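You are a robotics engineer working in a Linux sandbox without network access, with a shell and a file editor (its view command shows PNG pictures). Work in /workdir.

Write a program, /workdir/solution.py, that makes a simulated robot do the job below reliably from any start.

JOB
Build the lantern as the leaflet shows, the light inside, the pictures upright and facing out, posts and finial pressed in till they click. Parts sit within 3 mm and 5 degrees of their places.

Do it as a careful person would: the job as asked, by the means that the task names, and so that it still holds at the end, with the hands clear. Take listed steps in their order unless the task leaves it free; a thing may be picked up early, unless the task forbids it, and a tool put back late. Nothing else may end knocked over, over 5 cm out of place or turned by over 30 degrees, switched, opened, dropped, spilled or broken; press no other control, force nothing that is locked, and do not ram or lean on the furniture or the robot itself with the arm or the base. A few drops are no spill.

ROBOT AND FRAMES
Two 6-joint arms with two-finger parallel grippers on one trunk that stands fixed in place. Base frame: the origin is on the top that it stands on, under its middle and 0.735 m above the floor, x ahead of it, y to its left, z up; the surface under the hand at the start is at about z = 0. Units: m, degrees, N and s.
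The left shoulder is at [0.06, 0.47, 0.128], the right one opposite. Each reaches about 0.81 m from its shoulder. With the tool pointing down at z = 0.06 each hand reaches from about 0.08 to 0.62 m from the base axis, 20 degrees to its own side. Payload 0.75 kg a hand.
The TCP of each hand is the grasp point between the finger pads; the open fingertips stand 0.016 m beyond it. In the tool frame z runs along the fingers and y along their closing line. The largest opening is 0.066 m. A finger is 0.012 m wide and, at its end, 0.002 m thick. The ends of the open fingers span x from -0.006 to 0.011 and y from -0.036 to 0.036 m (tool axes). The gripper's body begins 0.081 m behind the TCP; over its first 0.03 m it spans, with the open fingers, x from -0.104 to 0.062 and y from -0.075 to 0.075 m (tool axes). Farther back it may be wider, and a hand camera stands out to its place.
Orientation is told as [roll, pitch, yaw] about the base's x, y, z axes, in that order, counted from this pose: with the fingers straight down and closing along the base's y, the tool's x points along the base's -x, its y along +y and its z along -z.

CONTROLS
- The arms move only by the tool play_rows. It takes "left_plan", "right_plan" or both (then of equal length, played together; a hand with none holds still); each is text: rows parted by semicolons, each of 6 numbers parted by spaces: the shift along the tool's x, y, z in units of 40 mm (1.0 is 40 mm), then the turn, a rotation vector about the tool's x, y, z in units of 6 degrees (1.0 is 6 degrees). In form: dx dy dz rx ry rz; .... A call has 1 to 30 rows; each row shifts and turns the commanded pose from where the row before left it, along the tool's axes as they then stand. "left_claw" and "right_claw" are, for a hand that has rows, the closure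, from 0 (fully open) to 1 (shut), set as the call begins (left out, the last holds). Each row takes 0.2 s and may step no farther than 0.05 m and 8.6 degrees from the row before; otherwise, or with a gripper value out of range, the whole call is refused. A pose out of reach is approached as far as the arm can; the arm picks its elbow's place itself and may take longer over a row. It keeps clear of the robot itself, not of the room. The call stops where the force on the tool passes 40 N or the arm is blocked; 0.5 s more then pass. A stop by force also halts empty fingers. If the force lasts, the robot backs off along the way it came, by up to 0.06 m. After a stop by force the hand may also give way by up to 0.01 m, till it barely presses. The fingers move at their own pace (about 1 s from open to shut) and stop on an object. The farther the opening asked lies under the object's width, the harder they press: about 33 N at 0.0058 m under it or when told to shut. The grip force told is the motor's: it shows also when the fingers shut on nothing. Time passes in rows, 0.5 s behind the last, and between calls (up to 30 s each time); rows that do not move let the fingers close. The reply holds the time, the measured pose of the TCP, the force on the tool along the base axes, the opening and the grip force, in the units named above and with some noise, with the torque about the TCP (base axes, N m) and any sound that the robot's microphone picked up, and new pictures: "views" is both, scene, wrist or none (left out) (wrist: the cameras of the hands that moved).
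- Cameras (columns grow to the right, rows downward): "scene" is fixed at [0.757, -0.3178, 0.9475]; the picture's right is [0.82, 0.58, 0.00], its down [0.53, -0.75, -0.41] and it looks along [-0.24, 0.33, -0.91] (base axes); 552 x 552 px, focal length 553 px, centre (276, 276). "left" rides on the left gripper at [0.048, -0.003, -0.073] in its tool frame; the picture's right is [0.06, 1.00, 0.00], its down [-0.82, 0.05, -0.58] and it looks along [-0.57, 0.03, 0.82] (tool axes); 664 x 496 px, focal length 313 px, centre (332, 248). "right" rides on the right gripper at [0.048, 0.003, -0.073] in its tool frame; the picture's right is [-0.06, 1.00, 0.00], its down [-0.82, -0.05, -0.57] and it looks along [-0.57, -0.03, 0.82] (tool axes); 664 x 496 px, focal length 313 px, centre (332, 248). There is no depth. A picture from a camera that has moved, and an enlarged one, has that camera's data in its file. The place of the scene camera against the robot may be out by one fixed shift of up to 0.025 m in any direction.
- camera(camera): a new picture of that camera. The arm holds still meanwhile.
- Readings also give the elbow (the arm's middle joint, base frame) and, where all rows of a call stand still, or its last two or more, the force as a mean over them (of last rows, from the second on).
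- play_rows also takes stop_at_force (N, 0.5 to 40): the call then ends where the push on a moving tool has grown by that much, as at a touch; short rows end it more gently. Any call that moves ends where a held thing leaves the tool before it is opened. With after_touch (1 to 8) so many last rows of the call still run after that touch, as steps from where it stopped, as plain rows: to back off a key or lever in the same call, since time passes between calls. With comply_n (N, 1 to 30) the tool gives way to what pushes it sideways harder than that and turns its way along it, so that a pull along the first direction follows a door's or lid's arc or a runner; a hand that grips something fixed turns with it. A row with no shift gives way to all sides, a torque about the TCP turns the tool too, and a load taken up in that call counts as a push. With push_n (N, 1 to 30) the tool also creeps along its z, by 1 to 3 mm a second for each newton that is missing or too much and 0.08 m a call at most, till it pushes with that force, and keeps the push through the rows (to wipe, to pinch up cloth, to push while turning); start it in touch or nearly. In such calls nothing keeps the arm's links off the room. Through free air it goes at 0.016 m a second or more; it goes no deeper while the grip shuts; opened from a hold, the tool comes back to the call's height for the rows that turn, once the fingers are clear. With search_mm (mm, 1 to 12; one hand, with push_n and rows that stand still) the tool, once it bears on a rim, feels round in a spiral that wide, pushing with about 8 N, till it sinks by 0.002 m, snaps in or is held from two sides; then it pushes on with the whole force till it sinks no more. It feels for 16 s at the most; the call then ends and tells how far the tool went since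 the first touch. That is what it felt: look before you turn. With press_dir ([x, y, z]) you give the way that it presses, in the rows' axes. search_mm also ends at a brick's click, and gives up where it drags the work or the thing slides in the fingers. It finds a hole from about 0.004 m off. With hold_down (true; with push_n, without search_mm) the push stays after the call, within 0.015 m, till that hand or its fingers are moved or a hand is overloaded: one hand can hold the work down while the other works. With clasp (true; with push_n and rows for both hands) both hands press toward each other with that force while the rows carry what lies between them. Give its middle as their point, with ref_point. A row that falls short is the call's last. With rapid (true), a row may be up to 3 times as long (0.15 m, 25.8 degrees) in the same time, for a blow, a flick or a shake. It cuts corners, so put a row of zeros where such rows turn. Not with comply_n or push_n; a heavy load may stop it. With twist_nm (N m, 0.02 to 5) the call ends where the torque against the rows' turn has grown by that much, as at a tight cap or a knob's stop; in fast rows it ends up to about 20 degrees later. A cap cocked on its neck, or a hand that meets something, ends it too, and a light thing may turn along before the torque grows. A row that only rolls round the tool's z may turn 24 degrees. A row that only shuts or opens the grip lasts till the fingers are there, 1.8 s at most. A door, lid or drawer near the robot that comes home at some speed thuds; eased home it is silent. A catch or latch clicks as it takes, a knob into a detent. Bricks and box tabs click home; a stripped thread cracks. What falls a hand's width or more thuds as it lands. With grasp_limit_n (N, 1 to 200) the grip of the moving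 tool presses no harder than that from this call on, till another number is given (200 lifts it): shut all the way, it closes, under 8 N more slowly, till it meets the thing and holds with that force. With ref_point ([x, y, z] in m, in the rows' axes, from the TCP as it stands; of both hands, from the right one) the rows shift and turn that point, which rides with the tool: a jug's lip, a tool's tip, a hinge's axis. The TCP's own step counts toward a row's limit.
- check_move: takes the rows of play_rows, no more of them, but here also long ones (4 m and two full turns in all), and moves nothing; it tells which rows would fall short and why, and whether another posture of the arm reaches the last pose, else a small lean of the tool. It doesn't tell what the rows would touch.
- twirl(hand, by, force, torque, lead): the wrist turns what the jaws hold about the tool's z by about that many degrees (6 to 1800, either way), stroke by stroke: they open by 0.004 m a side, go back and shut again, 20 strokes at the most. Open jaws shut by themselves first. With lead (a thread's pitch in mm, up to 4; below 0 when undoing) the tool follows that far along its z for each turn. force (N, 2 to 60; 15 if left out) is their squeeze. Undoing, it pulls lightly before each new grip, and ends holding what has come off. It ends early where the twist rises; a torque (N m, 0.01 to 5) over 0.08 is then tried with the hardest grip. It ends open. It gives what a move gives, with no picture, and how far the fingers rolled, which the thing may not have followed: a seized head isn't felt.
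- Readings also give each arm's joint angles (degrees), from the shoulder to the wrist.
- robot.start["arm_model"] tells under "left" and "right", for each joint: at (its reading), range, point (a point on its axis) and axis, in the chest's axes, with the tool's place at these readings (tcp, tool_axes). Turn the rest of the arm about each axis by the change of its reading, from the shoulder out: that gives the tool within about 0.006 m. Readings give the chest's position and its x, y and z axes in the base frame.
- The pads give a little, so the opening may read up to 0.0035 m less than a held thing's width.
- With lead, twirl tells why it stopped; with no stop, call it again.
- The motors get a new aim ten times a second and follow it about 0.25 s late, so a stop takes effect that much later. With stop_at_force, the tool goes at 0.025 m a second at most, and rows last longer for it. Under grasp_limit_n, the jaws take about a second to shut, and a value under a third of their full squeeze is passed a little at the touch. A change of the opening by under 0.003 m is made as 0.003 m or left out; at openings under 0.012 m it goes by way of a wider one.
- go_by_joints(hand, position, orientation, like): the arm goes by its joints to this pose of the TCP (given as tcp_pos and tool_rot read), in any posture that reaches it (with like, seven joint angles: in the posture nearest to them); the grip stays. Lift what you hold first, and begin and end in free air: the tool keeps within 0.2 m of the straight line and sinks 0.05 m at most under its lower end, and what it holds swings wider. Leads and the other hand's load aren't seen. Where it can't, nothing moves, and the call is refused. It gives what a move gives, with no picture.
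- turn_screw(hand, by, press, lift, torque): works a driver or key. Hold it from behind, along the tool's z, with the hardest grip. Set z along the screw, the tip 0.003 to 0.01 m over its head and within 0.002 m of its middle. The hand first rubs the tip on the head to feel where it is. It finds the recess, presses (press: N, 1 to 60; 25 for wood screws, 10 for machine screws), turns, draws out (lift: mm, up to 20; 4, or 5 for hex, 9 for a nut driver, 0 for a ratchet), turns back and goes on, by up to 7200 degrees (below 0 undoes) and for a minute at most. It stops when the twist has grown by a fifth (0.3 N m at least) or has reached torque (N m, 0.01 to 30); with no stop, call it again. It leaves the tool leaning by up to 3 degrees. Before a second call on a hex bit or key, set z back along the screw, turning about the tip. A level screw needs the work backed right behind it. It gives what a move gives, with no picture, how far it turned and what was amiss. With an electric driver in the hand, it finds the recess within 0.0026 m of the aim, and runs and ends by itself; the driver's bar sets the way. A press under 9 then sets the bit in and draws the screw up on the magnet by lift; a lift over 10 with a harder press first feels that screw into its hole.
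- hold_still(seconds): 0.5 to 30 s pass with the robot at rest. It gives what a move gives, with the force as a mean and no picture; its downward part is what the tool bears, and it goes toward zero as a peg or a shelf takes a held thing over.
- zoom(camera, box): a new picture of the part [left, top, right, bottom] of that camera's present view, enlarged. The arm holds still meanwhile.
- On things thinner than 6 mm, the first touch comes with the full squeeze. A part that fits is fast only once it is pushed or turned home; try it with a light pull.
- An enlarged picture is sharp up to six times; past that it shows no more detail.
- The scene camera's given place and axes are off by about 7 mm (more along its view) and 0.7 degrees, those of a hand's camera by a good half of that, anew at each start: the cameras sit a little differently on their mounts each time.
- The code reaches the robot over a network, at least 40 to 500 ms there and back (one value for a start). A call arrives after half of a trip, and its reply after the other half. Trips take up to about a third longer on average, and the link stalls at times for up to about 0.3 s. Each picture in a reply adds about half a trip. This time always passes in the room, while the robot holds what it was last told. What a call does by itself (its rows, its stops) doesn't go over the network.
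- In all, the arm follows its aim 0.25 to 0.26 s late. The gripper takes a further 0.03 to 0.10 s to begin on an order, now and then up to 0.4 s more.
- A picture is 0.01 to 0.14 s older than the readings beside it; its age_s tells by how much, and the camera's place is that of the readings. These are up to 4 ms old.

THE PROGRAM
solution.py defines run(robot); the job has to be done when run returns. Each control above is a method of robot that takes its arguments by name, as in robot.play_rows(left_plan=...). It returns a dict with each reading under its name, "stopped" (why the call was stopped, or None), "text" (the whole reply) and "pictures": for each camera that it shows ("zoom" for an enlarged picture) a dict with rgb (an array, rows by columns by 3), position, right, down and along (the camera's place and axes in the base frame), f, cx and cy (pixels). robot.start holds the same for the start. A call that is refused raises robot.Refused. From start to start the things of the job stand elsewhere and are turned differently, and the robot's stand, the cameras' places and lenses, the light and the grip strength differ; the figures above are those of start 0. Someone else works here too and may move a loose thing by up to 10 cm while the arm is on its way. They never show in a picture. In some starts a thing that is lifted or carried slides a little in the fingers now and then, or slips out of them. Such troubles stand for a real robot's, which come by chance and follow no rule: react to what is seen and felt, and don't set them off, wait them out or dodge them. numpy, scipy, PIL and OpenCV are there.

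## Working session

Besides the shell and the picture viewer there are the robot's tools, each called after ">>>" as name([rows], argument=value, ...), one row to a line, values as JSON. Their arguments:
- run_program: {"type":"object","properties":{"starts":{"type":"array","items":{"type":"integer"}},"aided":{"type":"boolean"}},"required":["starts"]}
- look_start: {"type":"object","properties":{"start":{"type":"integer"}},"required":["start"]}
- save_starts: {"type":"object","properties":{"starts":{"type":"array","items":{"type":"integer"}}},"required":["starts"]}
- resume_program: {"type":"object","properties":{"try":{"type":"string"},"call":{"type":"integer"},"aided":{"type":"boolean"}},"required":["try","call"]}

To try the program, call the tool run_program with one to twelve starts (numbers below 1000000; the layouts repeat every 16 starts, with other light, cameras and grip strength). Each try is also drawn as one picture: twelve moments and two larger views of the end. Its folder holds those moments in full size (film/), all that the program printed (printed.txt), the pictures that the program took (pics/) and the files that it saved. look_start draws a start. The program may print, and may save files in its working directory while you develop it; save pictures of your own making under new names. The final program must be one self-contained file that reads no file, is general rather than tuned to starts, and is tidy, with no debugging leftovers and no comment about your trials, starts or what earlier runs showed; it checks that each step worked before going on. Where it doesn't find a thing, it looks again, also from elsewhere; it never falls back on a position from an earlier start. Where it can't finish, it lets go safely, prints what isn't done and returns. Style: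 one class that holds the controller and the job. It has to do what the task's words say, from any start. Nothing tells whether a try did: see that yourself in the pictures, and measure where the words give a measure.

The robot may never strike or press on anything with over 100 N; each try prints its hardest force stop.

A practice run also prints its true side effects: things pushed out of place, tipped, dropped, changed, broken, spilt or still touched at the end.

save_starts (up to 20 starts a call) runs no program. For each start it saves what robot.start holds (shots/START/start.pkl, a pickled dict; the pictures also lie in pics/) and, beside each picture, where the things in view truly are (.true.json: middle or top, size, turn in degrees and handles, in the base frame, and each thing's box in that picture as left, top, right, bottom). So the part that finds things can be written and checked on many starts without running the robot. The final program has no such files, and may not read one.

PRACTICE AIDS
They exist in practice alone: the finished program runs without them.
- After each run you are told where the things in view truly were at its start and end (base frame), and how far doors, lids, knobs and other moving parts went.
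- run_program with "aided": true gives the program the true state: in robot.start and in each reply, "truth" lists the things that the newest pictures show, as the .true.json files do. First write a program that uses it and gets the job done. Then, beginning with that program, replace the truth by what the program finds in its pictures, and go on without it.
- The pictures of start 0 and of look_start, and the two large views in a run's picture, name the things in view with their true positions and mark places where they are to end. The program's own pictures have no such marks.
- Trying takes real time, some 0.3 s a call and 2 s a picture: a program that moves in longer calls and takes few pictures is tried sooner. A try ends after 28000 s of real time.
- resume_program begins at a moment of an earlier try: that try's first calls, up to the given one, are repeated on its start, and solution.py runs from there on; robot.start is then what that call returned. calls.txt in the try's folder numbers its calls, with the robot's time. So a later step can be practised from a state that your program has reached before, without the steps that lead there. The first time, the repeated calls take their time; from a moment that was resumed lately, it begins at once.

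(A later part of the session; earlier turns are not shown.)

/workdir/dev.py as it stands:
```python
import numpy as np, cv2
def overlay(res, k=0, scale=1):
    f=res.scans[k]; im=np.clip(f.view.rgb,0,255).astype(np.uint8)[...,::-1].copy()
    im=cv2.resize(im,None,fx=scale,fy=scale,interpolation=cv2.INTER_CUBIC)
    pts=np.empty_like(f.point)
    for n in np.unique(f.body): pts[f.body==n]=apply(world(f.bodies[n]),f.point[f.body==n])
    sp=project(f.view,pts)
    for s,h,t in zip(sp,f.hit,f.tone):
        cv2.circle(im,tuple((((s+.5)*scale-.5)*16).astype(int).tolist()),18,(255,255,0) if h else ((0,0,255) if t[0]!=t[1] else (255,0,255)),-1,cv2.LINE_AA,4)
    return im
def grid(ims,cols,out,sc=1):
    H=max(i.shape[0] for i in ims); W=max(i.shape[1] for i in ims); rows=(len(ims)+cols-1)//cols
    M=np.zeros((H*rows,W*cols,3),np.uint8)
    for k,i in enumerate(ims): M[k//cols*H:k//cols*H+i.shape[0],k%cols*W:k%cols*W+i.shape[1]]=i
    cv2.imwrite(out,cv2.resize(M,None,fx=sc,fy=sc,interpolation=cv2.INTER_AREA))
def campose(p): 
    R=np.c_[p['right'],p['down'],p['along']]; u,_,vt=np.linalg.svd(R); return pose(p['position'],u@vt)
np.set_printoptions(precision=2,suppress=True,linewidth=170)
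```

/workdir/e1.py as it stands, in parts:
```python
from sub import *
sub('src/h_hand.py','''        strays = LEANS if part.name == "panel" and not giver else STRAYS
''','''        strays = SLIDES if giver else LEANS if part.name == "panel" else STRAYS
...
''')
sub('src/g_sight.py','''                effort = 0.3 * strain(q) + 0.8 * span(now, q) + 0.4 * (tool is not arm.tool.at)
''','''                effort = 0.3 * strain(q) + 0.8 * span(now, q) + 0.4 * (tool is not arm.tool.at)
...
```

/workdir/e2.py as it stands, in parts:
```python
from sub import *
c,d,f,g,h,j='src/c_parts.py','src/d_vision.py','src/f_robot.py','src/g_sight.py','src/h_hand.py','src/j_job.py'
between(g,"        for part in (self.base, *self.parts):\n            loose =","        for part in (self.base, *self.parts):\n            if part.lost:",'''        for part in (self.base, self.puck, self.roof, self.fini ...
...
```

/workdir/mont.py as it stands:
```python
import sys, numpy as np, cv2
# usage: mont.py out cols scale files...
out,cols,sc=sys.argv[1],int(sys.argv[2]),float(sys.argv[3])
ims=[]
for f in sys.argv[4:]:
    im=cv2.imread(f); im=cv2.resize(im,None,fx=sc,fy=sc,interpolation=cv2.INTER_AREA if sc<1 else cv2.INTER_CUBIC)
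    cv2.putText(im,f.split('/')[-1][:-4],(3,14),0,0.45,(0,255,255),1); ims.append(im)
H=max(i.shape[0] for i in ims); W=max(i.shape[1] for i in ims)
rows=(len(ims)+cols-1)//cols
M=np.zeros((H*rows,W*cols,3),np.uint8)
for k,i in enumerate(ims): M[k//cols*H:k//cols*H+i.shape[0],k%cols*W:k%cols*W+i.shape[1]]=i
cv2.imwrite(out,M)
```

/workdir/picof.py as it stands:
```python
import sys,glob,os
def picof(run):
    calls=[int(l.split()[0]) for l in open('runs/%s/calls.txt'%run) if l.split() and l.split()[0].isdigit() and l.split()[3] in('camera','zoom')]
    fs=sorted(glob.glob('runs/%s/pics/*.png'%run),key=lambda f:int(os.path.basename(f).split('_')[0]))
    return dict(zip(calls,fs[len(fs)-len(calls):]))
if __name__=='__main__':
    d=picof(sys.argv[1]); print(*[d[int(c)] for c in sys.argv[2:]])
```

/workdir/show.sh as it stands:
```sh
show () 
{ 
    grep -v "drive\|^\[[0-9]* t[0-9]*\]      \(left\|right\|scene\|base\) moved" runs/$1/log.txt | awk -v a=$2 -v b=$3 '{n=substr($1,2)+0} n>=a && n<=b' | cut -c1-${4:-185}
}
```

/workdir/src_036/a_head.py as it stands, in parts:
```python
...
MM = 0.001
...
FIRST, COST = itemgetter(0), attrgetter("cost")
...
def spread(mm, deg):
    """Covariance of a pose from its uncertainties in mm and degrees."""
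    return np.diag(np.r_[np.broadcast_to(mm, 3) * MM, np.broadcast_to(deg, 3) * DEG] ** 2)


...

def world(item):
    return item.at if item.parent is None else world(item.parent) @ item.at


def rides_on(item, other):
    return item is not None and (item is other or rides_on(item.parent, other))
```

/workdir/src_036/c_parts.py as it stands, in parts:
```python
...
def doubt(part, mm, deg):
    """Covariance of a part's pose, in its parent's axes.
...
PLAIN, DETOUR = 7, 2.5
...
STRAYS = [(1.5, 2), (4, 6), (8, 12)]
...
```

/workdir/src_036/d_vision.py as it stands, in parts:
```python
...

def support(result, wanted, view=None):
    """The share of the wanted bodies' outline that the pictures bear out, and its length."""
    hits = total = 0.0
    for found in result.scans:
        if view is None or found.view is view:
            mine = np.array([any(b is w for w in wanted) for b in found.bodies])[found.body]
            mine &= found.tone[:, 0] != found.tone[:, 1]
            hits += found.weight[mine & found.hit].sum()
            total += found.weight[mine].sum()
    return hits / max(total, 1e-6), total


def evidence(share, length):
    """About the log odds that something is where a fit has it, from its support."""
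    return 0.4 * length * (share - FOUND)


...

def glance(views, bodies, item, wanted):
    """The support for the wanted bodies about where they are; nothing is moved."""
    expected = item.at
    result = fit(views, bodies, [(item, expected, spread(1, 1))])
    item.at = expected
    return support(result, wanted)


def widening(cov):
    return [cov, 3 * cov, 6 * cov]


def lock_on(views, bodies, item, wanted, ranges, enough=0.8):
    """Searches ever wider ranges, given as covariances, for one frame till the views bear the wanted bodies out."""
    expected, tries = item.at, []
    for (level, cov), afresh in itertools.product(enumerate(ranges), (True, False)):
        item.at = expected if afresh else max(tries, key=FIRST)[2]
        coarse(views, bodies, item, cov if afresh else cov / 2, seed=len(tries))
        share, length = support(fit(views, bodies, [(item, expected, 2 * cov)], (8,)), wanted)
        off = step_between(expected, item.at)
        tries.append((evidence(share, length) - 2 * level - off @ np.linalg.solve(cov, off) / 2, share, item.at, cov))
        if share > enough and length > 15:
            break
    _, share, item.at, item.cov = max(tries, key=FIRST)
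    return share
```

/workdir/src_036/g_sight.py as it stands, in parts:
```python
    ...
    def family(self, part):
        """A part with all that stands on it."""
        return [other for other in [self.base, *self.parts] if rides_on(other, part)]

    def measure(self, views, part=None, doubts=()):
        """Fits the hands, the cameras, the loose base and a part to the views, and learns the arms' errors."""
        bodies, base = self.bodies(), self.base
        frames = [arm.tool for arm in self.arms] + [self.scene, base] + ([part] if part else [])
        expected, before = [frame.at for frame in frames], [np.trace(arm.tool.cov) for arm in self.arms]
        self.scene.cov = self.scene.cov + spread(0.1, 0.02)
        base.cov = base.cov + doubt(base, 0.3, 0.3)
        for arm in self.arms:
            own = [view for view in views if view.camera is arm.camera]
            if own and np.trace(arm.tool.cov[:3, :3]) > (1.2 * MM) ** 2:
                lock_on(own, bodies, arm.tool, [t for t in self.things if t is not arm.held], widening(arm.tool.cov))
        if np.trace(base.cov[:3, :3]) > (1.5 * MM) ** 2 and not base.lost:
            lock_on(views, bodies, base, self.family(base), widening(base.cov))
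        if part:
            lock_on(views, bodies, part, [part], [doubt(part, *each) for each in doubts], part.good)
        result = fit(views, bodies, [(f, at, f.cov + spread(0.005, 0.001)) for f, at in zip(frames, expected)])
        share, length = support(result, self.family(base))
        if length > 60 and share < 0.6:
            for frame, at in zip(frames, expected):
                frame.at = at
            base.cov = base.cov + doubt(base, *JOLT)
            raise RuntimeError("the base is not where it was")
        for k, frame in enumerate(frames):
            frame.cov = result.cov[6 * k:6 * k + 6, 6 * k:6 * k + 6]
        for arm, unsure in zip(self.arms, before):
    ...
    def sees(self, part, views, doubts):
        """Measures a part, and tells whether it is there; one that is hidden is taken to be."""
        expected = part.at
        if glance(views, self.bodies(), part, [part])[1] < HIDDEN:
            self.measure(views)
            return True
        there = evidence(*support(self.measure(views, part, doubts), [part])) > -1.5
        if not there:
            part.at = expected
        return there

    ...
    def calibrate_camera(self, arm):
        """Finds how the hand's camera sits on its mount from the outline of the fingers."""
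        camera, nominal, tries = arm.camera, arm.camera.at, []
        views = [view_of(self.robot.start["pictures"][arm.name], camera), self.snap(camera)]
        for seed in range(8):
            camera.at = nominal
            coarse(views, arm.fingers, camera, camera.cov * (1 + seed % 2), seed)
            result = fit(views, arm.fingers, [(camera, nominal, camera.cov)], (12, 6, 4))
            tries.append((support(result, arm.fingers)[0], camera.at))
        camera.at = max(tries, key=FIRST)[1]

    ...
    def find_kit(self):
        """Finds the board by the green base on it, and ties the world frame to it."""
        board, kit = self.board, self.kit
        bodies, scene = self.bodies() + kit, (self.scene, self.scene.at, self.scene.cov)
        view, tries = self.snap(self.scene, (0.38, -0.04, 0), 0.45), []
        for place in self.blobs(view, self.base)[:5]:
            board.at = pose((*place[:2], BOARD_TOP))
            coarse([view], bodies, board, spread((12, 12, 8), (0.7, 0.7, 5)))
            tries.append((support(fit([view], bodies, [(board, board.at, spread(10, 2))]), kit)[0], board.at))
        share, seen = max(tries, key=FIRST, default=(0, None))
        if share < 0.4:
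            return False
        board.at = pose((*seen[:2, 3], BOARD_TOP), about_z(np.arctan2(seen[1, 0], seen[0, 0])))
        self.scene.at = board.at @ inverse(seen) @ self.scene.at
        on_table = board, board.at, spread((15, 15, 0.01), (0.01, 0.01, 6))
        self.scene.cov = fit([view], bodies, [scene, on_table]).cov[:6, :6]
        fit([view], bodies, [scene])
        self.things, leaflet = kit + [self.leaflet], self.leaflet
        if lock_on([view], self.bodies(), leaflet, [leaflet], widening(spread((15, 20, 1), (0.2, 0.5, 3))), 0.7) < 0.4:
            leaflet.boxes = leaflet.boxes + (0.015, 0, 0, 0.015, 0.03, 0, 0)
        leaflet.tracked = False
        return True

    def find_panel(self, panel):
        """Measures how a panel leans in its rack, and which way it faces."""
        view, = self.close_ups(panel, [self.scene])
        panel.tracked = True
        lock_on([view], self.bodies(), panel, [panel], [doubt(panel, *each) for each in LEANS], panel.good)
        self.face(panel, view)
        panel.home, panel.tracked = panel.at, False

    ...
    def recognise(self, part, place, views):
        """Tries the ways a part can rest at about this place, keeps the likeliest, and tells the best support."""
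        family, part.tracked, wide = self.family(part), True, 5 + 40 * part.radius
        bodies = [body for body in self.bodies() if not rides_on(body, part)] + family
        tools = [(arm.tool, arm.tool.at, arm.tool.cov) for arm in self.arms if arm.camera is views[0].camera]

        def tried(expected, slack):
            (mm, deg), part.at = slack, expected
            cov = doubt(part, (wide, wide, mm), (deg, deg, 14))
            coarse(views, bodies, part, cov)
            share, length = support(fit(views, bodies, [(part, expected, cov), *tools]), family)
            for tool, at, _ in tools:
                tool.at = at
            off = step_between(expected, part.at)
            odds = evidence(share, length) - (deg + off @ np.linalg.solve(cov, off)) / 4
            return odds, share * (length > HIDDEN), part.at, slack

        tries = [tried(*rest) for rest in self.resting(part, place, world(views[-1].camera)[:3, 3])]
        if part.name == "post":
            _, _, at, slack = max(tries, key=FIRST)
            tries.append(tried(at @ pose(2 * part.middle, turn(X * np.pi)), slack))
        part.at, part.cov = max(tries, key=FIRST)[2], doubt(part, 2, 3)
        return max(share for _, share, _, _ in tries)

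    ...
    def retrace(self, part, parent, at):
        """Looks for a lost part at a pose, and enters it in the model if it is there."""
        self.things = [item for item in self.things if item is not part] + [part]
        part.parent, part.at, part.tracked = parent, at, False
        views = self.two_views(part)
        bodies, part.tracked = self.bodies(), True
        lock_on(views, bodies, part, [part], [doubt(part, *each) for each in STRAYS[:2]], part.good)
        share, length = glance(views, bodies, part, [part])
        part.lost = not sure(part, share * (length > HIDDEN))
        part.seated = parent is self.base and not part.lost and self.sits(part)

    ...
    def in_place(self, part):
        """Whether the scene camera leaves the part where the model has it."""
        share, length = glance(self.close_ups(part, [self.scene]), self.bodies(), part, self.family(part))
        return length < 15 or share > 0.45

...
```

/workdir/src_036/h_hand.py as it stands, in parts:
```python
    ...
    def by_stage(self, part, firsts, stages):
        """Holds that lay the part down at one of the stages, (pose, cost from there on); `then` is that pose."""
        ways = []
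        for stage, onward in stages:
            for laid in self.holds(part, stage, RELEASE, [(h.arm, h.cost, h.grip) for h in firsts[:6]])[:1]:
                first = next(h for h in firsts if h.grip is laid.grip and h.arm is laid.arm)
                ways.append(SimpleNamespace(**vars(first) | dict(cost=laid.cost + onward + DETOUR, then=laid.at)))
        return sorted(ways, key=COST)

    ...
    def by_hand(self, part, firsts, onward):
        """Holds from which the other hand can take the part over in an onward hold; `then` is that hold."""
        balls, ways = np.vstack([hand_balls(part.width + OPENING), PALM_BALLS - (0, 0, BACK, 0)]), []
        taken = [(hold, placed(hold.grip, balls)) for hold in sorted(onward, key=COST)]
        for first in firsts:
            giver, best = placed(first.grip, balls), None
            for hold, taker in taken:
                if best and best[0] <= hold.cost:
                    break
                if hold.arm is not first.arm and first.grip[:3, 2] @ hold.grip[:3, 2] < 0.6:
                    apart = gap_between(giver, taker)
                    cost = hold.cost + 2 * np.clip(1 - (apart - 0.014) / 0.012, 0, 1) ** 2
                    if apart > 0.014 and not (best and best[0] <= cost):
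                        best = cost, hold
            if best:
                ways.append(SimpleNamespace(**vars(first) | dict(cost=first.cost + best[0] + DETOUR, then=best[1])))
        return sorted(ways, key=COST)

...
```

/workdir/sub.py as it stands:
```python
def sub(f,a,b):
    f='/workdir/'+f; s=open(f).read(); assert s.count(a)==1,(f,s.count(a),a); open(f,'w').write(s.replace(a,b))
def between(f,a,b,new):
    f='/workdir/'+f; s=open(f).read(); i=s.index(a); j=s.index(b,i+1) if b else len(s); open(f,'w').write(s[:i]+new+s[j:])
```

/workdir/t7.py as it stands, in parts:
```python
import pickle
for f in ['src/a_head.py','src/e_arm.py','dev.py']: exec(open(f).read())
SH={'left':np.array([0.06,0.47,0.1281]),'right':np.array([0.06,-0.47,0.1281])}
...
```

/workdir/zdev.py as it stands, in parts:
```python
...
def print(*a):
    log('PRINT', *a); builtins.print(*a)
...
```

```bash
cd /workdir && ls runs/036_start112/ov | grep -E "^11[1-3]"; python3 mont.py v/a.png 2 1 runs/036_start112/ov/111_0* runs/036_start112/ov/113_1* $(python3 picof.py 036_start112 571 577); . ./show.sh; show 036_start129 40 75 170; show 036_start139 560 590 170
```

```text
111_0_right_m.jpg
112_0_left_m.jpg
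112_1_right_m.jpg
112_2_scene_m.jpg
113_0_left_m.jpg
113_1_right_m.jpg
113_2_scene_m.jpg
[42 t64] measure #13 right:0.95/389 lantern 0.97/29
[44 t64] recognise #14 finial 2 [ 0.43 -0.21  0.02] 0.86 [427.6 -222.9 20.0 | z 0.53 0.85 0.01 y -0.85 0.53 -0.00]
[44 t64] CHECKPOINT puck 44
[44 t64] =========== INSTALL puck [-0.0 -0.0 -10.0 | z 0.00 0.00 1.00 y 0.00 1.00 0.00]
[44 t64]   plan puck left 16.5 relay
[44 t64] > take left puck [-2.3 6.4 30.5 | z 0.39 -0.62 -0.68 y 0.61 0.73 -0.31]
[44 t64] > reach_for left puck [-2.3 6.4 30.5 | z 0.39 -0.62 -0.68 y 0.61 0.73 -0.31]
[45 t85]   claw left 60.0 -> 59.8 0.0
[45 t85] > travel left [644.9 51.7 70.7 | z 0.39 -0.60 -0.70 y 0.61 0.74 -0.29]
[48 t90] measure #15 left:0.96/149 scene:0.99/146 lantern 0.00/0
[48 t90]      puck moved (0.2 -0.4 0.1 | -0.3 -0.1 -0.0) sd (0.2 0.4 0.5 | 0.4 0.5 0.0) sup 0.96/155 [647.3 45.8 0.2 | z -0.00 -0.02 1.00 y -0.00 1.00 0.02]
[48 t90] > glide left [645.0 51.5 44.9 | z 0.39 -0.60 -0.70 y 0.61 0.73 -0.29]
[51 t93] measure #16 left:0.92/147 scene:0.99/132 lantern 0.00/0
[51 t93]      puck moved (-0.1 0.0 0.1 | 0.1 0.2 0.0) sd (0.2 0.3 0.2 | 0.4 0.4 0.0) sup 0.93/168 [647.3 45.8 0.3 | z 0.00 -0.02 1.00 y -0.00 1.00 0.02]
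[51 t93] > glide left [645.1 51.4 30.9 | z 0.39 -0.60 -0.70 y 0.61 0.74 -0.29]
[52 t96] > glide left [645.1 51.4 30.9 | z 0.39 -0.60 -0.70 y 0.61 0.74 -0.29]
[53 t98] > glide left [645.1 51.4 30.9 | z 0.39 -0.60 -0.70 y 0.61 0.74 -0.29]
[56 t102]   claw left 0.0 -> 30.8 32.9
[57 t104]   claw left 60.0 -> 59.8 0.0
[57 t104] > glide left [631.6 74.8 64.6 | z 0.40 -0.60 -0.69 y 0.61 0.74 -0.29]
[58 t106] PRINT Setback: the fingers missed the puck.
[58 t106] > recover
[58 t106] > travel left [359.7 470.1 258.0 | z 0.00 0.00 -1.00 y 0.00 1.00 0.00]
[60 t115] > travel right [360.1 -469.9 258.0 | z 0.00 0.00 -1.00 y 0.00 1.00 0.00]
[62 t120] glance base 1.00/129
[63 t120] glance roof 0.93/195
[64 t120] glance finial 0.98/52
[64 t120] > spot puck <generator object LanternBuilder.search_views at 0x7f2c23340040>
[67 t120] recognise #17 puck 1 [ 0.61 -0.11  0.03] 0.37 [619.5 -113.9 22.9 | z -1.00 -0.01 0.06 y 0.01 -1.00 -0.00]
[68 t120] recognise #18 puck 1 [0.64 0.02 0.03] 1.00 [642.5 40.8 -0.0 | z -0.01 -0.01 1.00 y -0.09 1.00 0.01]
[68 t120] > study puck
[68 t120] > watch left [642.4  40.6  20. ]
[68 t120] > travel left [600.3 195.3 118.7 | z 0.19 -0.72 -0.67 y 0.97 0.26 0.00]
[71 t134] measure #19 left:0.92/135 lantern 0.44/9
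[73 t134] recognise #20 puck 2 [0.64 0.04 0.02] 0.97 [642.3 40.9 -0.1 | z 0.00 -0.02 1.00 y 0.00 1.00 0.02]
[73 t134] CHECKPOINT puck 73
[73 t134] =========== INSTALL puck [-0.0 -0.0 -10.0 | z 0.00 0.00 1.00 y 0.00 1.00 0.00]
[73 t134]   plan puck left 18.0 relay
[73 t134] > take left puck [-2.3 6.7 30.3 | z 0.39 -0.64 -0.66 y 0.64 0.70 -0.31]
[73 t134] > reach_for left puck [-2.3 6.7 30.3 | z 0.39 -0.64 -0.66 y 0.64 0.70 -0.31]
[74 t148]   claw left 60.0 -> 59.8 0.0
[74 t148] > travel left [640.1 46.8 70.4 | z 0.38 -0.63 -0.68 y 0.64 0.71 -0.29]
[563 t898] measure #110 left:0.90/364 right:0.91/291 scene:0.88/310 lantern 0.91/249
[563 t898]      roof moved (-0.1 0.1 -0.1 | -0.2 -0.2 0.1) sd (0.1 0.1 0.1 | 0.1 0.1 0.1) sup 0.92/284 [468.5 -22.3 109.0 | z -0.00 0.00 1.00 y 1.00 -0.02 0.00]
[563 t898]    IN (0.4 0.2 0.1 | 0.2 -0.0 -0.0)
[563 t898] > let_go right base
[565 t902]   claw right 36.0 -> 36.0 0.1
[565 t902] > glide right [453.3 -47.7 183.8 | z 0.26 0.44 -0.86 y 0.85 -0.52 -0.00]
[569 t904] measure #111 left:0.89/382 right:0.98/264 scene:0.90/329 lantern 0.95/543
[569 t904]      roof moved (0.3 -0.5 0.0 | -0.1 -0.1 -0.0) sd (0.1 0.1 0.1 | 0.1 0.1 0.1) sup 0.99/290 [468.6 -22.3 109.0 | z -0.00 0.00 1.00 y 1.00 -0.02 0.00]
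[569 t904]    SEATED (0.5 0.3 0.0 | 0.1 -0.1 -0.0)
[570 t904] glance base 0.94/191
[571 t904] glance finial 0.82/26
[571 t904] CHECKPOINT finial 571
[571 t904] =========== INSTALL finial [0.0 0.0 118.0 | z 0.00 0.00 1.00 y 0.00 1.00 0.00]
[571 t904]   plan finial left 2.8 
[571 t904] > take left finial [-10.4 0.0 15.9 | z 0.64 -0.00 -0.77 y -0.00 -1.00 -0.00]
[571 t904] > reach_for left finial [-10.4 0.0 15.9 | z 0.64 -0.00 -0.77 y -0.00 -1.00 -0.00]
[572 t910]   claw left 34.0 -> 33.9 0.0
[572 t910] > travel left [428.0 277.7 56.2 | z -0.70 -0.32 -0.64 y 0.42 -0.91 0.00]
[576 t920] measure #112 left:0.83/198 scene:0.81/248 lantern 1.00/6
[576 t920]      finial moved (0.1 0.1 0.1 | 0.0 -0.0 0.0) sd (1.4 1.4 1.5 | 0.8 1.8 2.0) sup 0.00/47 [385.7 258.4 20.3 | z 0.91 0.42 -0.00 y -0.42 0.91 -0.00]
[576 t920] PRINT Setback: the finial is not where it was.
[576 t920] > recover
[576 t920] > travel left [359.9 470.1 257.9 | z 0.00 0.00 -1.00 y 0.00 1.00 0.00]
[577 t927] > travel right [359.9 -469.9 257.9 | z 0.00 0.00 -1.00 y 0.00 1.00 0.00]
[579 t934] glance base 0.97/218
[579 t934] > spot finial <generator object LanternBuilder.search_views at 0x7f4431b74040>
[582 t934] recognise #113 finial 1 [0.37 0.16 0.03] 0.86 [373.4 155.2 20.1 | z -0.21 0.98 -0.02 y -0.98 -0.21 0.00]
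[582 t934] > study finial
[582 t934] > watch left [371.2 164.9  20. ]
[582 t934] > travel left [372.5 254.6 95.3 | z -0.00 -0.75 -0.67 y 1.00 -0.00 0.00]
[585 t945] measure #114 left:0.94/277 lantern 0.93/61
[587 t945] recognise #115 finial 2 [0.37 0.17 0.02] 0.94 [373.4 155.2 20.0 | z -0.21 0.98 -0.01 y -0.98 -0.21 0.00]
[587 t945] CHECKPOINT finial 587
[587 t945] =========== INSTALL finial [0.0 0.0 118.0 | z 0.00 0.00 1.00 y 0.00 1.00 0.00]
[587 t945]   plan finial left 3.4 
[587 t945] > take left finial [-12.5 0.0 9.8 | z 0.94 -0.00 -0.34 y -0.00 -1.00 0.00]
[587 t945] > reach_for left finial [-12.5 0.0 9.8 | z 0.94 -0.00 -0.34 y -0.00 -1.00 0.00]
[588 t955]   claw left 34.0 -> 33.9 0.0
[588 t955] > travel left [368.5 178.9 69.7 | z 0.07 -0.35 -0.93 y 0.98 0.21 -0.00]
```

View /workdir/v/a.png

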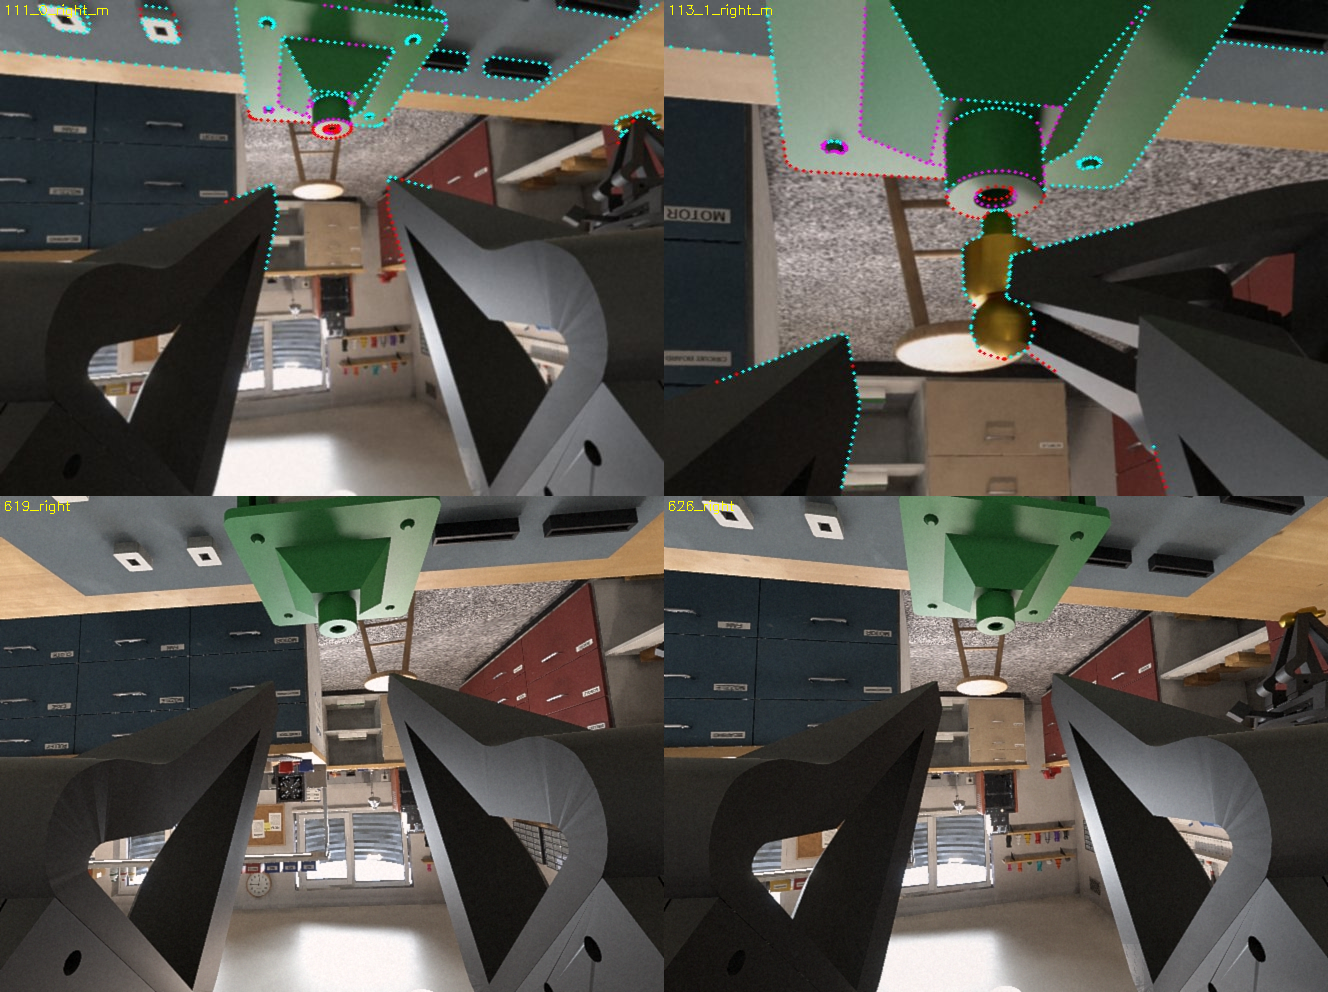

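```bash
cd /workdir && cat > corpus.py <<'E'
# corpus.py: load(run, n, ns) -> (builder, views, part, doubts) as they were before measure #n; ns = namespace of a source version
import glob,pickle,os,sys,numpy as np,cv2
from types import SimpleNamespace
from picof import picof
def version(folder):
    ns={'__name__':folder}; exec(compile(''.join(open(f).read() for f in sorted(glob.glob('/workdir/%s/*.py'%folder))),folder,'exec'),ns)
    exec(open('/workdir/dev.py').read(),ns); return ns
class U(pickle.Unpickler):
    def persistent_load(self,p): return None
_pics={}
def load(run,n,ns):
    d,views,part,doubts=U(open('/workdir/runs/%s/ms/%03d.pkl'%(run,n),'rb')).load()
    B=ns['LanternBuilder']; self=B.__new__(B); vars(self).update(d)
    for t in {id(t):t for t in self.things+self.kit+self.parts+[self.leaflet]}.values(): t.mesh=ns['KINDS'][t.name]['mesh']
    fm=ns.setdefault('_fm',[ns['finger_mesh'](s,b) for s in (1,-1) for b in ((25,0),(97,65,42,28,25))])
    for a in self.arms:
        for f,m in zip(a.fingers,fm): f.mesh=m
        a.palm.mesh,a.lens.mesh,a.forearm.mesh=ns['PALM'],ns['LENS'],ns['FOREARM']
    if run not in _pics: _pics[run]=picof(run)
    for v in views: v.rgb=cv2.GaussianBlur(cv2.imread(_pics[run][v.call])[...,::-1].astype(np.float32),(0,0),0.8)
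    return self,views,part,doubts
def cases(pre='036_'):
    return [(f.split('/')[1],int(os.path.basename(f)[:3])) for f in sorted(glob.glob('runs/%s*/ms/*.pkl'%pre))]
E
cat > t40.py <<'E'
from corpus import *
import time
ns=version('src_036'); cs=cases(); print(len(cs)); out=[]
for run,n in cs:
    d,views,part,doubts=U(open('/workdir/runs/%s/ms/%03d.pkl'%(run,n),'rb')).load()
    for k,a in enumerate(d['arms']):
        sd=np.sqrt(np.trace(a.tool.cov[:3,:3]))*1e3
        if any(v.camera is a.camera for v in views) and sd>1.2:
            out.append((run,n,k,sd,len(views),a.tool.at[2,3],a.held.name if a.held else '',part.name if part else ''))
pickle.dump(out,open('v/locks.pkl','wb')); print(len(out))
from collections import Counter
print(Counter((o[4],o[6],o[7]) for o in out).most_common())
print(np.percentile([o[3] for o in out],[10,50,90,99]).round(1))
self,views,part,doubts=load(*out[30][:2],ns); t=time.time(); r=self.measure(views,part,doubts); print(time.time()-t,ns['support'](r,self.things))
E
OMP_NUM_THREADS=1 python3 t40.py
```

```text
1440
1492
[((3, 'panel', 'panel'), 229), ((3, 'post', 'post'), 200), ((1, '', ''), 172), ((3, '', 'panel'), 127), ((2, '', 'post'), 96), ((2, '', 'panel'), 96), ((2, 'panel', 'panel'), 70), ((3, 'puck', 'puck'), 54), ((3, '', 'post'), 54), ((3, 'roof', 'roof'), 49), ((2, '', 'finial'), 49), ((3, 'finial', 'finial'), 49), ((2, 'post', 'post'), 48), ((2, '', 'puck'), 38), ((3, '', 'finial'), 32), ((2, 'puck', 'puck'), 30), ((2, 'finial', 'finial'), 27), ((2, '', 'roof'), 24), ((3, '', 'roof'), 23), ((3, '', 'puck'), 13), ((2, 'roof', 'roof'), 12)]
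[ 1.6  3.3 10.9 32.1]
0.4507124423980713 (np.float64(0.9017106504945674), np.float64(1000.3854684934474))
```

```bash
cd /workdir && cat > ed1.py <<'E'
from sub import *
V,G='src/d_vision.py','src/g_sight.py'
between(V,'def support(result, wanted, view=None):','def evidence(','''def support(result, item):
    """Of the outline that tells where a frame is, the share that the pictures bear out, and its length."""
    hits = total = 0.0
    for found in result.scans:
        riding = np.array([rides_on(body, item) for body in found.bodies])[found.body]
        telling = (riding != rides_on(found.view.camera, item)) & (found.tone[:, 0] != found.tone[:, 1])
        hits += found.weight[telling & found.hit].sum()
        total += found.weight[telling].sum()
    return hits / max(total, 1e-6), total


''')
sub(V,'''def glance(views, bodies, item, wanted):
    """The support for the wanted bodies about where they are; nothing is moved."""''','''def glance(views, bodies, item):
    """The support for a frame about where it is; nothing is moved."""''')
sub(V,'return support(result, wanted)','return support(result, item)')
sub(V,'''def lock_on(views, bodies, item, wanted, ranges, enough=0.8):
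    """Searches ever wider ranges, given as covariances, for one frame till the views bear the wanted bodies out."""''','''def lock_on(views, bodies, item, ranges, enough=0.8):
    """Searches ever wider ranges, given as covariances, for one frame till the views bear it out."""''')
sub(V,'(8,)), wanted)','(8,)), item)')
sub(G,'''            own = [view for view in views if view.camera is arm.camera]
            if own and np.trace(arm.tool.cov[:3, :3]) > (1.2 * MM) ** 2:
                lock_on(own, bodies, arm.tool, [t for t in self.things if t is not arm.held], widening(arm.tool.cov))
''','''            if any(view.camera is arm.camera for view in views) and np.trace(arm.tool.cov[:3, :3]) > (1.2 * MM) ** 2:
                firm = [changed(body, tracked=False) if body is arm.held else body for body in bodies]
                lock_on(views, firm, arm.tool, widening(arm.tool.cov))
''')
sub(G,'lock_on(views, bodies, base, self.family(base), widening','lock_on(views, bodies, base, widening')
sub(G,'lock_on(views, bodies, part, [part], [doubt(part, *each) for each in doubts]','lock_on(views, bodies, part, [doubt(part, *each) for each in doubts]')
sub(G,'support(result, self.family(base))','support(result, base)')
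sub(G,'glance(views, self.bodies(), part, [part])','glance(views, self.bodies(), part)')
sub(G,'support(self.measure(views, part, doubts), [part])','support(self.measure(views, part, doubts), part)')
sub(G,'support(result, arm.fingers)','support(result, camera)')
sub(G,'spread(10, 2))]), kit)[0]','spread(10, 2))]), board)[0]')
sub(G,'leaflet, [leaflet], widening','leaflet, widening')
sub(G,'panel, [panel], [doubt','panel, [doubt')
sub(G,'*tools]), family)','*tools]), part)')
sub(G,'''        family, part.tracked, wide = self.family(part), True, 5 + 40 * part.radius
        bodies = [body for body in self.bodies() if not rides_on(body, part)] + family
''','''        part.tracked, wide = True, 5 + 40 * part.radius
        bodies = [body for body in self.bodies() if not rides_on(body, part)] + self.family(part)
''')
sub(G,'lock_on(views, bodies, part, [part], [doubt(part, *each) for each in STRAYS','lock_on(views, bodies, part, [doubt(part, *each) for each in STRAYS')
sub(G,'glance(views, bodies, part, [part])','glance(views, bodies, part)')
sub(G,'self.bodies(), part, self.family(part))','self.bodies(), part)')
sub('src/a_head.py','''def world(item):''','''def changed(item, **changes):
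    return SimpleNamespace(**vars(item) | changes)


def world(item):''')
sub('src/h_hand.py','SimpleNamespace(**vars(first) | dict(cost=laid.cost + onward + DETOUR, then=laid.at))','changed(first, cost=laid.cost + onward + DETOUR, then=laid.at)')
sub('src/h_hand.py','SimpleNamespace(**vars(first) | dict(cost=first.cost + best[0] + DETOUR, then=best[1]))','changed(first, cost=first.cost + best[0] + DETOUR, then=best[1])')
E
cat sub.py; python3 ed1.py && grep -n "support(\|glance(\|lock_on(" src/*.py | cut -c1-170
cat > t41.py <<'E'
# stress test of the tool lock: t41.py tag folder half [scale]
from corpus import *
import time
tag,folder,half=sys.argv[1],sys.argv[2],int(sys.argv[3]); scale=float(sys.argv[4]) if len(sys.argv)>4 else 0
ns=version(folder); L=[o for o in pickle.load(open('v/locks.pkl','rb')) if o[3]>3][half::2]; out={}
ref=pickle.load(open('v/ref.pkl','rb')) if scale else None
for run,n,k,*_ in L:
    self,views,part,doubts=load(run,n,ns); arm=self.arms[k]; prior=arm.tool.at
    if scale:
        if (run,n,k) not in ref: continue
        arm.tool.at=prior=ns['nudged'](ref[run,n,k],scale*np.linalg.cholesky(arm.tool.cov)@np.random.default_rng(n+k).normal(size=6))
    cov=arm.tool.cov; t=time.process_time()
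    try:
        r=self.measure(views,part,doubts); hits=sum(f.weight[f.hit&(f.tone[:,0]!=f.tone[:,1])].sum() for f in r.scans); tot=sum(f.weight[f.tone[:,0]!=f.tone[:,1]].sum() for f in r.scans)
    except RuntimeError: hits=tot=-1
    out[run,n,k]=dict(at=arm.tool.at,prior=prior,cov=cov,post=arm.tool.cov,hits=hits,tot=tot,t=time.process_time()-t,sights=len(arm.sights))
pickle.dump(out,open('v/lock_%s_%d.pkl'%(tag,half),'wb'))
E
cp -r src v/srcA; export OMP_NUM_THREADS=1 OPENBLAS_NUM_THREADS=1; (python3 t41.py old0 src_036 0; python3 t41.py A0 v/srcA 0) & (python3 t41.py old0 src_036 1; python3 t41.py A0 v/srcA 1); wait; ls v/lock_*
```

```text
def sub(f,a,b):
    f='/workdir/'+f; s=open(f).read(); assert s.count(a)==1,(f,s.count(a),a); open(f,'w').write(s.replace(a,b))
def between(f,a,b,new):
    f='/workdir/'+f; s=open(f).read(); i=s.index(a); j=s.index(b,i+1) if b else len(s); open(f,'w').write(s[:i]+new+s[j:])
src/d_vision.py:290:def support(result, item):
src/d_vision.py:311:def glance(views, bodies, item):
src/d_vision.py:316:    return support(result, item)
src/d_vision.py:323:def lock_on(views, bodies, item, ranges, enough=0.8):
src/d_vision.py:329:        share, length = support(fit(views, bodies, [(item, expected, 2 * cov)], (8,)), item)
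src/g_sight.py:42:                lock_on(views, firm, arm.tool, widening(arm.tool.cov))
src/g_sight.py:44:            lock_on(views, bodies, base, widening(base.cov))
src/g_sight.py:46:            lock_on(views, bodies, part, [doubt(part, *each) for each in doubts], part.good)
src/g_sight.py:48:        share, length = support(result, base)
src/g_sight.py:66:        if glance(views, self.bodies(), part)[1] < HIDDEN:
src/g_sight.py:69:        there = evidence(*support(self.measure(views, part, doubts), part)) > -1.5
src/g_sight.py:145:            tries.append((support(result, camera)[0], camera.at))
src/g_sight.py:179:            tries.append((support(fit([view], bodies, [(board, board.at, spread(10, 2))]), board)[0], board.at))
src/g_sight.py:189:        if lock_on([view], self.bodies(), leaflet, widening(spread((15, 20, 1), (0.2, 0.5, 3))), 0.7) < 0.4:
src/g_sight.py:198:        lock_on([view], self.bodies(), panel, [doubt(panel, *each) for each in LEANS], panel.good)
src/g_sight.py:258:            share, length = support(fit(views, bodies, [(part, expected, cov), *tools]), part)
src/g_sight.py:311:        lock_on(views, bodies, part, [doubt(part, *each) for each in STRAYS[:2]], part.good)
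src/g_sight.py:312:        share, length = glance(views, bodies, part)
src/g_sight.py:333:        share, length = glance(self.close_ups(part, [self.scene]), self.bodies(), part)
v/lock_A0_0.pkl
v/lock_A0_1.pkl
v/lock_old0_0.pkl
v/lock_old0_1.pkl
```

```bash
cd /workdir && cat > t42.py <<'E'
from corpus import *
ns=version('src'); sb=ns['step_between']
def res(tag): return {k:v for h in (0,1) for k,v in pickle.load(open('v/lock_%s_%d.pkl'%(tag,h),'rb')).items()}
if __name__=='__main__':
    a,b=res(sys.argv[1]),res(sys.argv[2]); info={o[:3]:o[3:] for o in pickle.load(open('v/locks.pkl','rb'))}; ref={}
    print(len(a),'time',np.mean([v['t'] for v in a.values()]),np.mean([v['t'] for v in b.values()]),'raised',sum(v['hits']<0 for v in a.values()),sum(v['hits']<0 for v in b.values()))
    ds=[]
    for k in a:
        d=np.linalg.norm(sb(a[k]['at'],b[k]['at'])[:3])*1e3; ds.append(d)
        m=[np.sqrt((lambda o:o@np.linalg.solve(x['cov'],o))(sb(x['prior'],x['at']))) for x in (a[k],b[k])]
        if d>1.5 or min(x['hits']/x['tot'] for x in (a[k],b[k]))<0.68 or max(m)>5: print(k,'sd %.1f'%info[k][0],info[k][1],info[k][3:],'d %.1f'%d,*['%.2f/%d (%.1f)'%(x['hits']/x['tot'],x['tot'],mm) for x,mm in zip((a[k],b[k]),m)])
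        if d<0.8 and a[k]['hits']>0: ref[k]=a[k]['at']
    print(np.percentile(ds,[50,90,99]).round(2),len(ref))
    if len(sys.argv)>3: pickle.dump(ref,open('v/ref.pkl','wb'))
E
python3 t42.py old0 A0 ref
```

```text
848 time 0.45515192105306623 0.5444438571804247 raised 0 0
('036_start113', 72, 0) sd 9.2 3 ('', 'panel') d 2.0 0.95/459 (0.4) 0.94/455 (0.7)
('036_start129', 141, 1) sd 8.8 2 ('', 'finial') d 1.7 0.86/476 (0.9) 0.91/471 (0.2)
('036_start110', 107, 0) sd 10.2 2 ('', 'finial') d 2.2 0.97/522 (0.7) 0.94/527 (1.2)
('036_start113', 111, 0) sd 13.6 3 ('panel', 'panel') d 9.0 0.83/1140 (1.5) 0.87/1110 (1.1)
('036_start129', 121, 0) sd 13.5 3 ('panel', 'panel') d 3.0 0.86/1065 (1.1) 0.93/1089 (0.8)
[0.01 0.04 0.7 ] 840
```

```bash
cd /workdir && cat > t43.py <<'E'
from t42 import *
ref=pickle.load(open('v/ref.pkl','rb')); info={o[:3]:o[3:] for o in pickle.load(open('v/locks.pkl','rb'))}
tags=[t for t in sys.argv[1:] if t!='-v']; R=[res(t) for t in tags]; bad=set()
for t,r in zip(tags,R):
    for k,v in r.items(): v['d']=np.linalg.norm(sb(ref[k],v['at'])[:3])*1e3
    d=np.array([v['d'] for v in r.values()]); raised=np.array([v['hits']<0 for v in r.values()])
    print(t,len(r),'raised',raised.sum(),'silently >2',((d>2)&~raised).sum(),'>5',((d>5)&~raised).sum(),'time %.2f'%np.mean([v['t'] for v in r.values()]))
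    bad|={k for k,v in r.items() if v['d']>3}
if '-v' in sys.argv:
  for k in sorted(bad): print(k[0][9:],k[1],k[2],'sd %.1f'%info[k][0],info[k][1],info[k][3:],'off %.1f'%(np.linalg.norm(sb(ref[k],R[0][k]['prior'])[:3])*1e3),*['| %.1f %.2f/%d s%d'%(r[k]['d'],r[k]['hits']/r[k]['tot'],r[k]['tot'],r[k]['sights']) for r in R])
E
export OMP_NUM_THREADS=1 OPENBLAS_NUM_THREADS=1; (python3 t41.py old1 src_036 0 1.3; python3 t41.py A1 v/srcA 0 1.3) & (python3 t41.py old1 src_036 1 1.3; python3 t41.py A1 v/srcA 1 1.3); wait; python3 t43.py old1 A1 -v
```

```text
old1 840 raised 0 silently >2 30 >5 16 time 0.48
A1 840 raised 0 silently >2 18 >5 8 time 0.60
112 9 0 sd 12.9 1 ('', '') off 20.3 | 4.0 0.88/267 s1 | 4.0 0.88/267 s1
112 85 0 sd 12.4 3 ('panel', 'panel') off 15.5 | 13.6 0.85/1171 s1 | 0.1 0.94/1202 s1
112 108 0 sd 9.7 2 ('', 'finial') off 29.9 | 29.2 0.85/417 s1 | 27.8 0.86/412 s1
113 71 1 sd 11.4 2 ('panel', 'panel') off 11.6 | 7.0 0.86/342 s1 | 2.6 0.96/345 s1
113 76 1 sd 8.9 3 ('', 'panel') off 22.3 | 7.5 0.89/471 s1 | 0.7 0.95/469 s1
113 84 0 sd 10.6 2 ('', 'panel') off 27.8 | 59.7 0.76/511 s1 | 33.9 0.71/669 s1
113 140 0 sd 8.8 3 ('', 'finial') off 15.5 | 9.2 0.91/836 s1 | 9.2 0.91/835 s1
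120 61 1 sd 10.2 3 ('', 'panel') off 9.4 | 0.1 0.94/636 s1 | 10.9 0.93/632 s1
123 10 0 sd 9.9 1 ('', '') off 13.5 | 3.5 0.85/251 s1 | 3.5 0.85/251 s1
123 12 0 sd 15.4 2 ('', 'puck') off 8.6 | 2.3 0.93/311 s1 | 4.0 0.92/313 s1
123 13 0 sd 4.3 2 ('', 'puck') off 12.6 | 18.2 0.72/155 s0 | 0.8 0.81/246 s0
123 130 0 sd 8.4 3 ('', 'finial') off 7.9 | 7.9 0.94/654 s0 | 7.9 0.94/656 s0
124 113 0 sd 3.9 2 ('finial', 'finial') off 5.1 | 4.3 0.77/345 s1 | 0.1 0.89/358 s1
124 116 1 sd 8.9 2 ('', 'finial') off 8.1 | 14.6 0.81/352 s1 | 0.2 0.97/355 s1
129 81 1 sd 11.0 2 ('panel', 'panel') off 15.0 | 13.6 0.68/315 s1 | 2.6 0.91/352 s1
129 82 0 sd 9.0 3 ('', 'panel') off 16.6 | 10.1 0.88/447 s1 | 1.4 0.94/447 s1
129 86 1 sd 9.0 3 ('', 'panel') off 5.3 | 9.3 0.87/756 s1 | 0.1 0.95/744 s1
139 65 0 sd 9.8 2 ('', 'panel') off 12.0 | 7.4 0.91/569 s1 | 7.4 0.91/569 s1
145 6 0 sd 35.7 1 ('', '') off 100.4 | 118.7 0.30/287 s1 | 118.7 0.30/287 s1
145 75 1 sd 8.8 3 ('', 'panel') off 12.0 | 18.1 0.86/440 s1 | 19.3 0.85/437 s1
145 76 1 sd 3.8 3 ('', 'panel') off 9.7 | 10.7 0.85/416 s1 | 0.7 0.93/420 s1
145 100 1 sd 10.0 3 ('panel', 'panel') off 10.6 | 3.7 0.90/1266 s1 | 0.0 0.95/1268 s1
```

```bash
cd /workdir && rm -rf v/srcB v/srcC && cp -r src v/srcB && cp -r src v/srcC && python3 - <<'E'
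from sub import *
sub('v/srcB/g_sight.py','lock_on(views, firm, arm.tool, widening(arm.tool.cov))','lock_on(views, firm, arm.tool, widening(arm.tool.cov), 0.93)')
sub('v/srcC/d_vision.py','''        if share > enough and length > 15:
            break
''','''        best = max(tries, key=FIRST)
        if best[1] > enough and length > 15 and sum(np.linalg.norm((t[2] - best[2])[:3, 3]) < MM for t in tries) > 1:
            break
''')
E
sed -i "s/v\['d'\]=np.linalg.norm(sb(ref\[k\],v\['at'\])\[:3\])\*1e3/o=sb(ref[k],v['at'])[:3]; v['d']=np.linalg.norm(o)*1e3*(o@np.linalg.solve(v['post'][:3,:3],o)>16)/" t43.py
export OMP_NUM_THREADS=1 OPENBLAS_NUM_THREADS=1; (python3 t41.py B1 v/srcB 0 1.3; python3 t41.py C1 v/srcC 0 1.3) & (python3 t41.py B1 v/srcB 1 1.3; python3 t41.py C1 v/srcC 1 1.3); wait; python3 t43.py old1 A1 B1 C1 -v
```

```text
Still running in the background as job /tmp/bash_jobs.1000/676875291d40 (pid 13402).
```

```bash
cat /tmp/bash_jobs.1000/676875291d40/stdout /tmp/bash_jobs.1000/676875291d40/stderr
```

```text
old1 840 raised 0 silently >2 23 >5 14 time 0.48
A1 840 raised 0 silently >2 10 >5 6 time 0.60
B1 840 raised 0 silently >2 6 >5 5 time 0.95
C1 840 raised 0 silently >2 9 >5 5 time 0.85
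112 9 0 sd 12.9 1 ('', '') off 20.3 | 4.0 0.88/267 s1 | 4.0 0.88/267 s1 | 0.0 0.94/270 s1 | 4.0 0.89/271 s1
112 85 0 sd 12.4 3 ('panel', 'panel') off 15.5 | 13.6 0.85/1171 s1 | 0.0 0.94/1202 s1 | 0.0 0.94/1202 s1 | 0.0 0.94/1202 s1
112 108 0 sd 9.7 2 ('', 'finial') off 29.9 | 29.2 0.85/417 s1 | 27.8 0.86/412 s1 | 27.8 0.86/412 s1 | 27.8 0.86/412 s1
113 71 1 sd 11.4 2 ('panel', 'panel') off 11.6 | 7.0 0.86/342 s1 | 0.0 0.96/345 s1 | 0.0 0.96/345 s1 | 0.0 0.96/346 s1
113 76 1 sd 8.9 3 ('', 'panel') off 22.3 | 7.5 0.89/471 s1 | 0.0 0.95/469 s1 | 0.0 0.95/469 s1 | 0.0 0.95/470 s1
113 84 0 sd 10.6 2 ('', 'panel') off 27.8 | 59.7 0.76/511 s1 | 33.9 0.71/669 s1 | 33.9 0.71/669 s1 | 33.9 0.71/669 s1
120 61 1 sd 10.2 3 ('', 'panel') off 9.4 | 0.0 0.94/636 s1 | 10.9 0.93/632 s1 | 0.0 0.94/635 s1 | 0.0 0.94/635 s1
123 10 0 sd 9.9 1 ('', '') off 13.5 | 3.5 0.85/251 s1 | 3.5 0.85/251 s1 | 0.0 0.91/257 s1 | 3.5 0.85/251 s1
123 13 0 sd 4.3 2 ('', 'puck') off 12.6 | 18.2 0.72/155 s0 | 0.0 0.81/246 s0 | 0.0 0.81/246 s0 | 0.0 0.81/246 s0
124 113 0 sd 3.9 2 ('finial', 'finial') off 5.1 | 4.3 0.77/345 s1 | 0.0 0.89/358 s1 | 0.0 0.89/358 s1 | 0.0 0.89/358 s1
124 116 1 sd 8.9 2 ('', 'finial') off 8.1 | 14.6 0.81/352 s1 | 0.0 0.97/355 s1 | 0.0 0.97/353 s1 | 0.0 0.97/355 s1
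129 81 1 sd 11.0 2 ('panel', 'panel') off 15.0 | 13.6 0.68/315 s1 | 0.0 0.91/352 s1 | 0.0 0.92/352 s1 | 0.0 0.92/352 s1
129 82 0 sd 9.0 3 ('', 'panel') off 16.6 | 10.1 0.88/447 s1 | 0.0 0.94/447 s1 | 0.0 0.94/439 s1 | 0.0 0.94/434 s1
129 86 1 sd 9.0 3 ('', 'panel') off 5.3 | 9.3 0.87/756 s1 | 0.0 0.95/744 s1 | 0.0 0.95/744 s1 | 0.0 0.95/745 s1
139 65 0 sd 9.8 2 ('', 'panel') off 12.0 | 7.4 0.91/569 s1 | 7.4 0.91/569 s1 | 7.4 0.92/565 s1 | 7.4 0.92/565 s1
145 6 0 sd 35.7 1 ('', '') off 100.4 | 118.7 0.30/287 s1 | 118.7 0.30/287 s1 | 118.7 0.30/287 s1 | 118.7 0.30/287 s1
145 75 1 sd 8.8 3 ('', 'panel') off 12.0 | 18.1 0.86/440 s1 | 19.3 0.85/437 s1 | 18.6 0.86/443 s1 | 19.3 0.85/437 s1
145 76 1 sd 3.8 3 ('', 'panel') off 9.7 | 10.7 0.85/416 s1 | 0.0 0.93/420 s1 | 0.0 0.94/414 s1 | 0.0 0.94/403 s1
145 100 1 sd 10.0 3 ('panel', 'panel') off 10.6 | 3.7 0.90/1266 s1 | 0.0 0.95/1268 s1 | 0.0 0.95/1268 s1 | 0.0 0.95/1269 s1
```

```bash
cd /workdir && cat > t44.py <<'E'
from corpus import *
ns=version(sys.argv[1]); ref=pickle.load(open('v/ref.pkl','rb')); ims=[]
for c in sys.argv[2:]:
    s,n,k=c.split(','); run='036_start'+s; n=int(n); k=int(k)
    self,views,part,doubts=load(run,n,ns); arm=self.arms[k]
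    arm.tool.at=ns['nudged'](ref[run,n,k],1.3*np.linalg.cholesky(arm.tool.cov)@np.random.default_rng(n+k).normal(size=6))
    r=self.measure(views,part,doubts); print(c,'tool support %.2f/%d'%ns['support'](r,arm.tool),'part %.2f/%d'%ns['support'](r,part),(ns['step_between'](ref[run,n,k],arm.tool.at)*([1e3]*3+[57.3]*3)).round(1))
    o=[ns['overlay'](r,j) for j in range(len(r.scans))]; ims+=o+[np.zeros((10,10,3),np.uint8)]*(3-len(o))
ns['grid'](ims,3,'v/a.png',0.7)
E
python3 t44.py v/srcB 112,108,0 113,84,0 139,65,0 145,75,1
```

```text
112,108,0 tool support 0.68/148 part 0.44/46 [13.5  0.3 24.3 -2.1 -2.9 -0.1]
113,84,0 tool support 0.39/306 part 0.76/86 [ -3.3  15.6 -29.9   0.1   5.9   0.7]
139,65,0 tool support 0.90/326 part 0.92/63 [-2.6 -0.9  6.8 -0.7 -1.6 -0.6]
145,75,1 tool support 0.65/152 part 0.89/194 [-1.7 13.  13.2  1.4 -0.   0.3]
```

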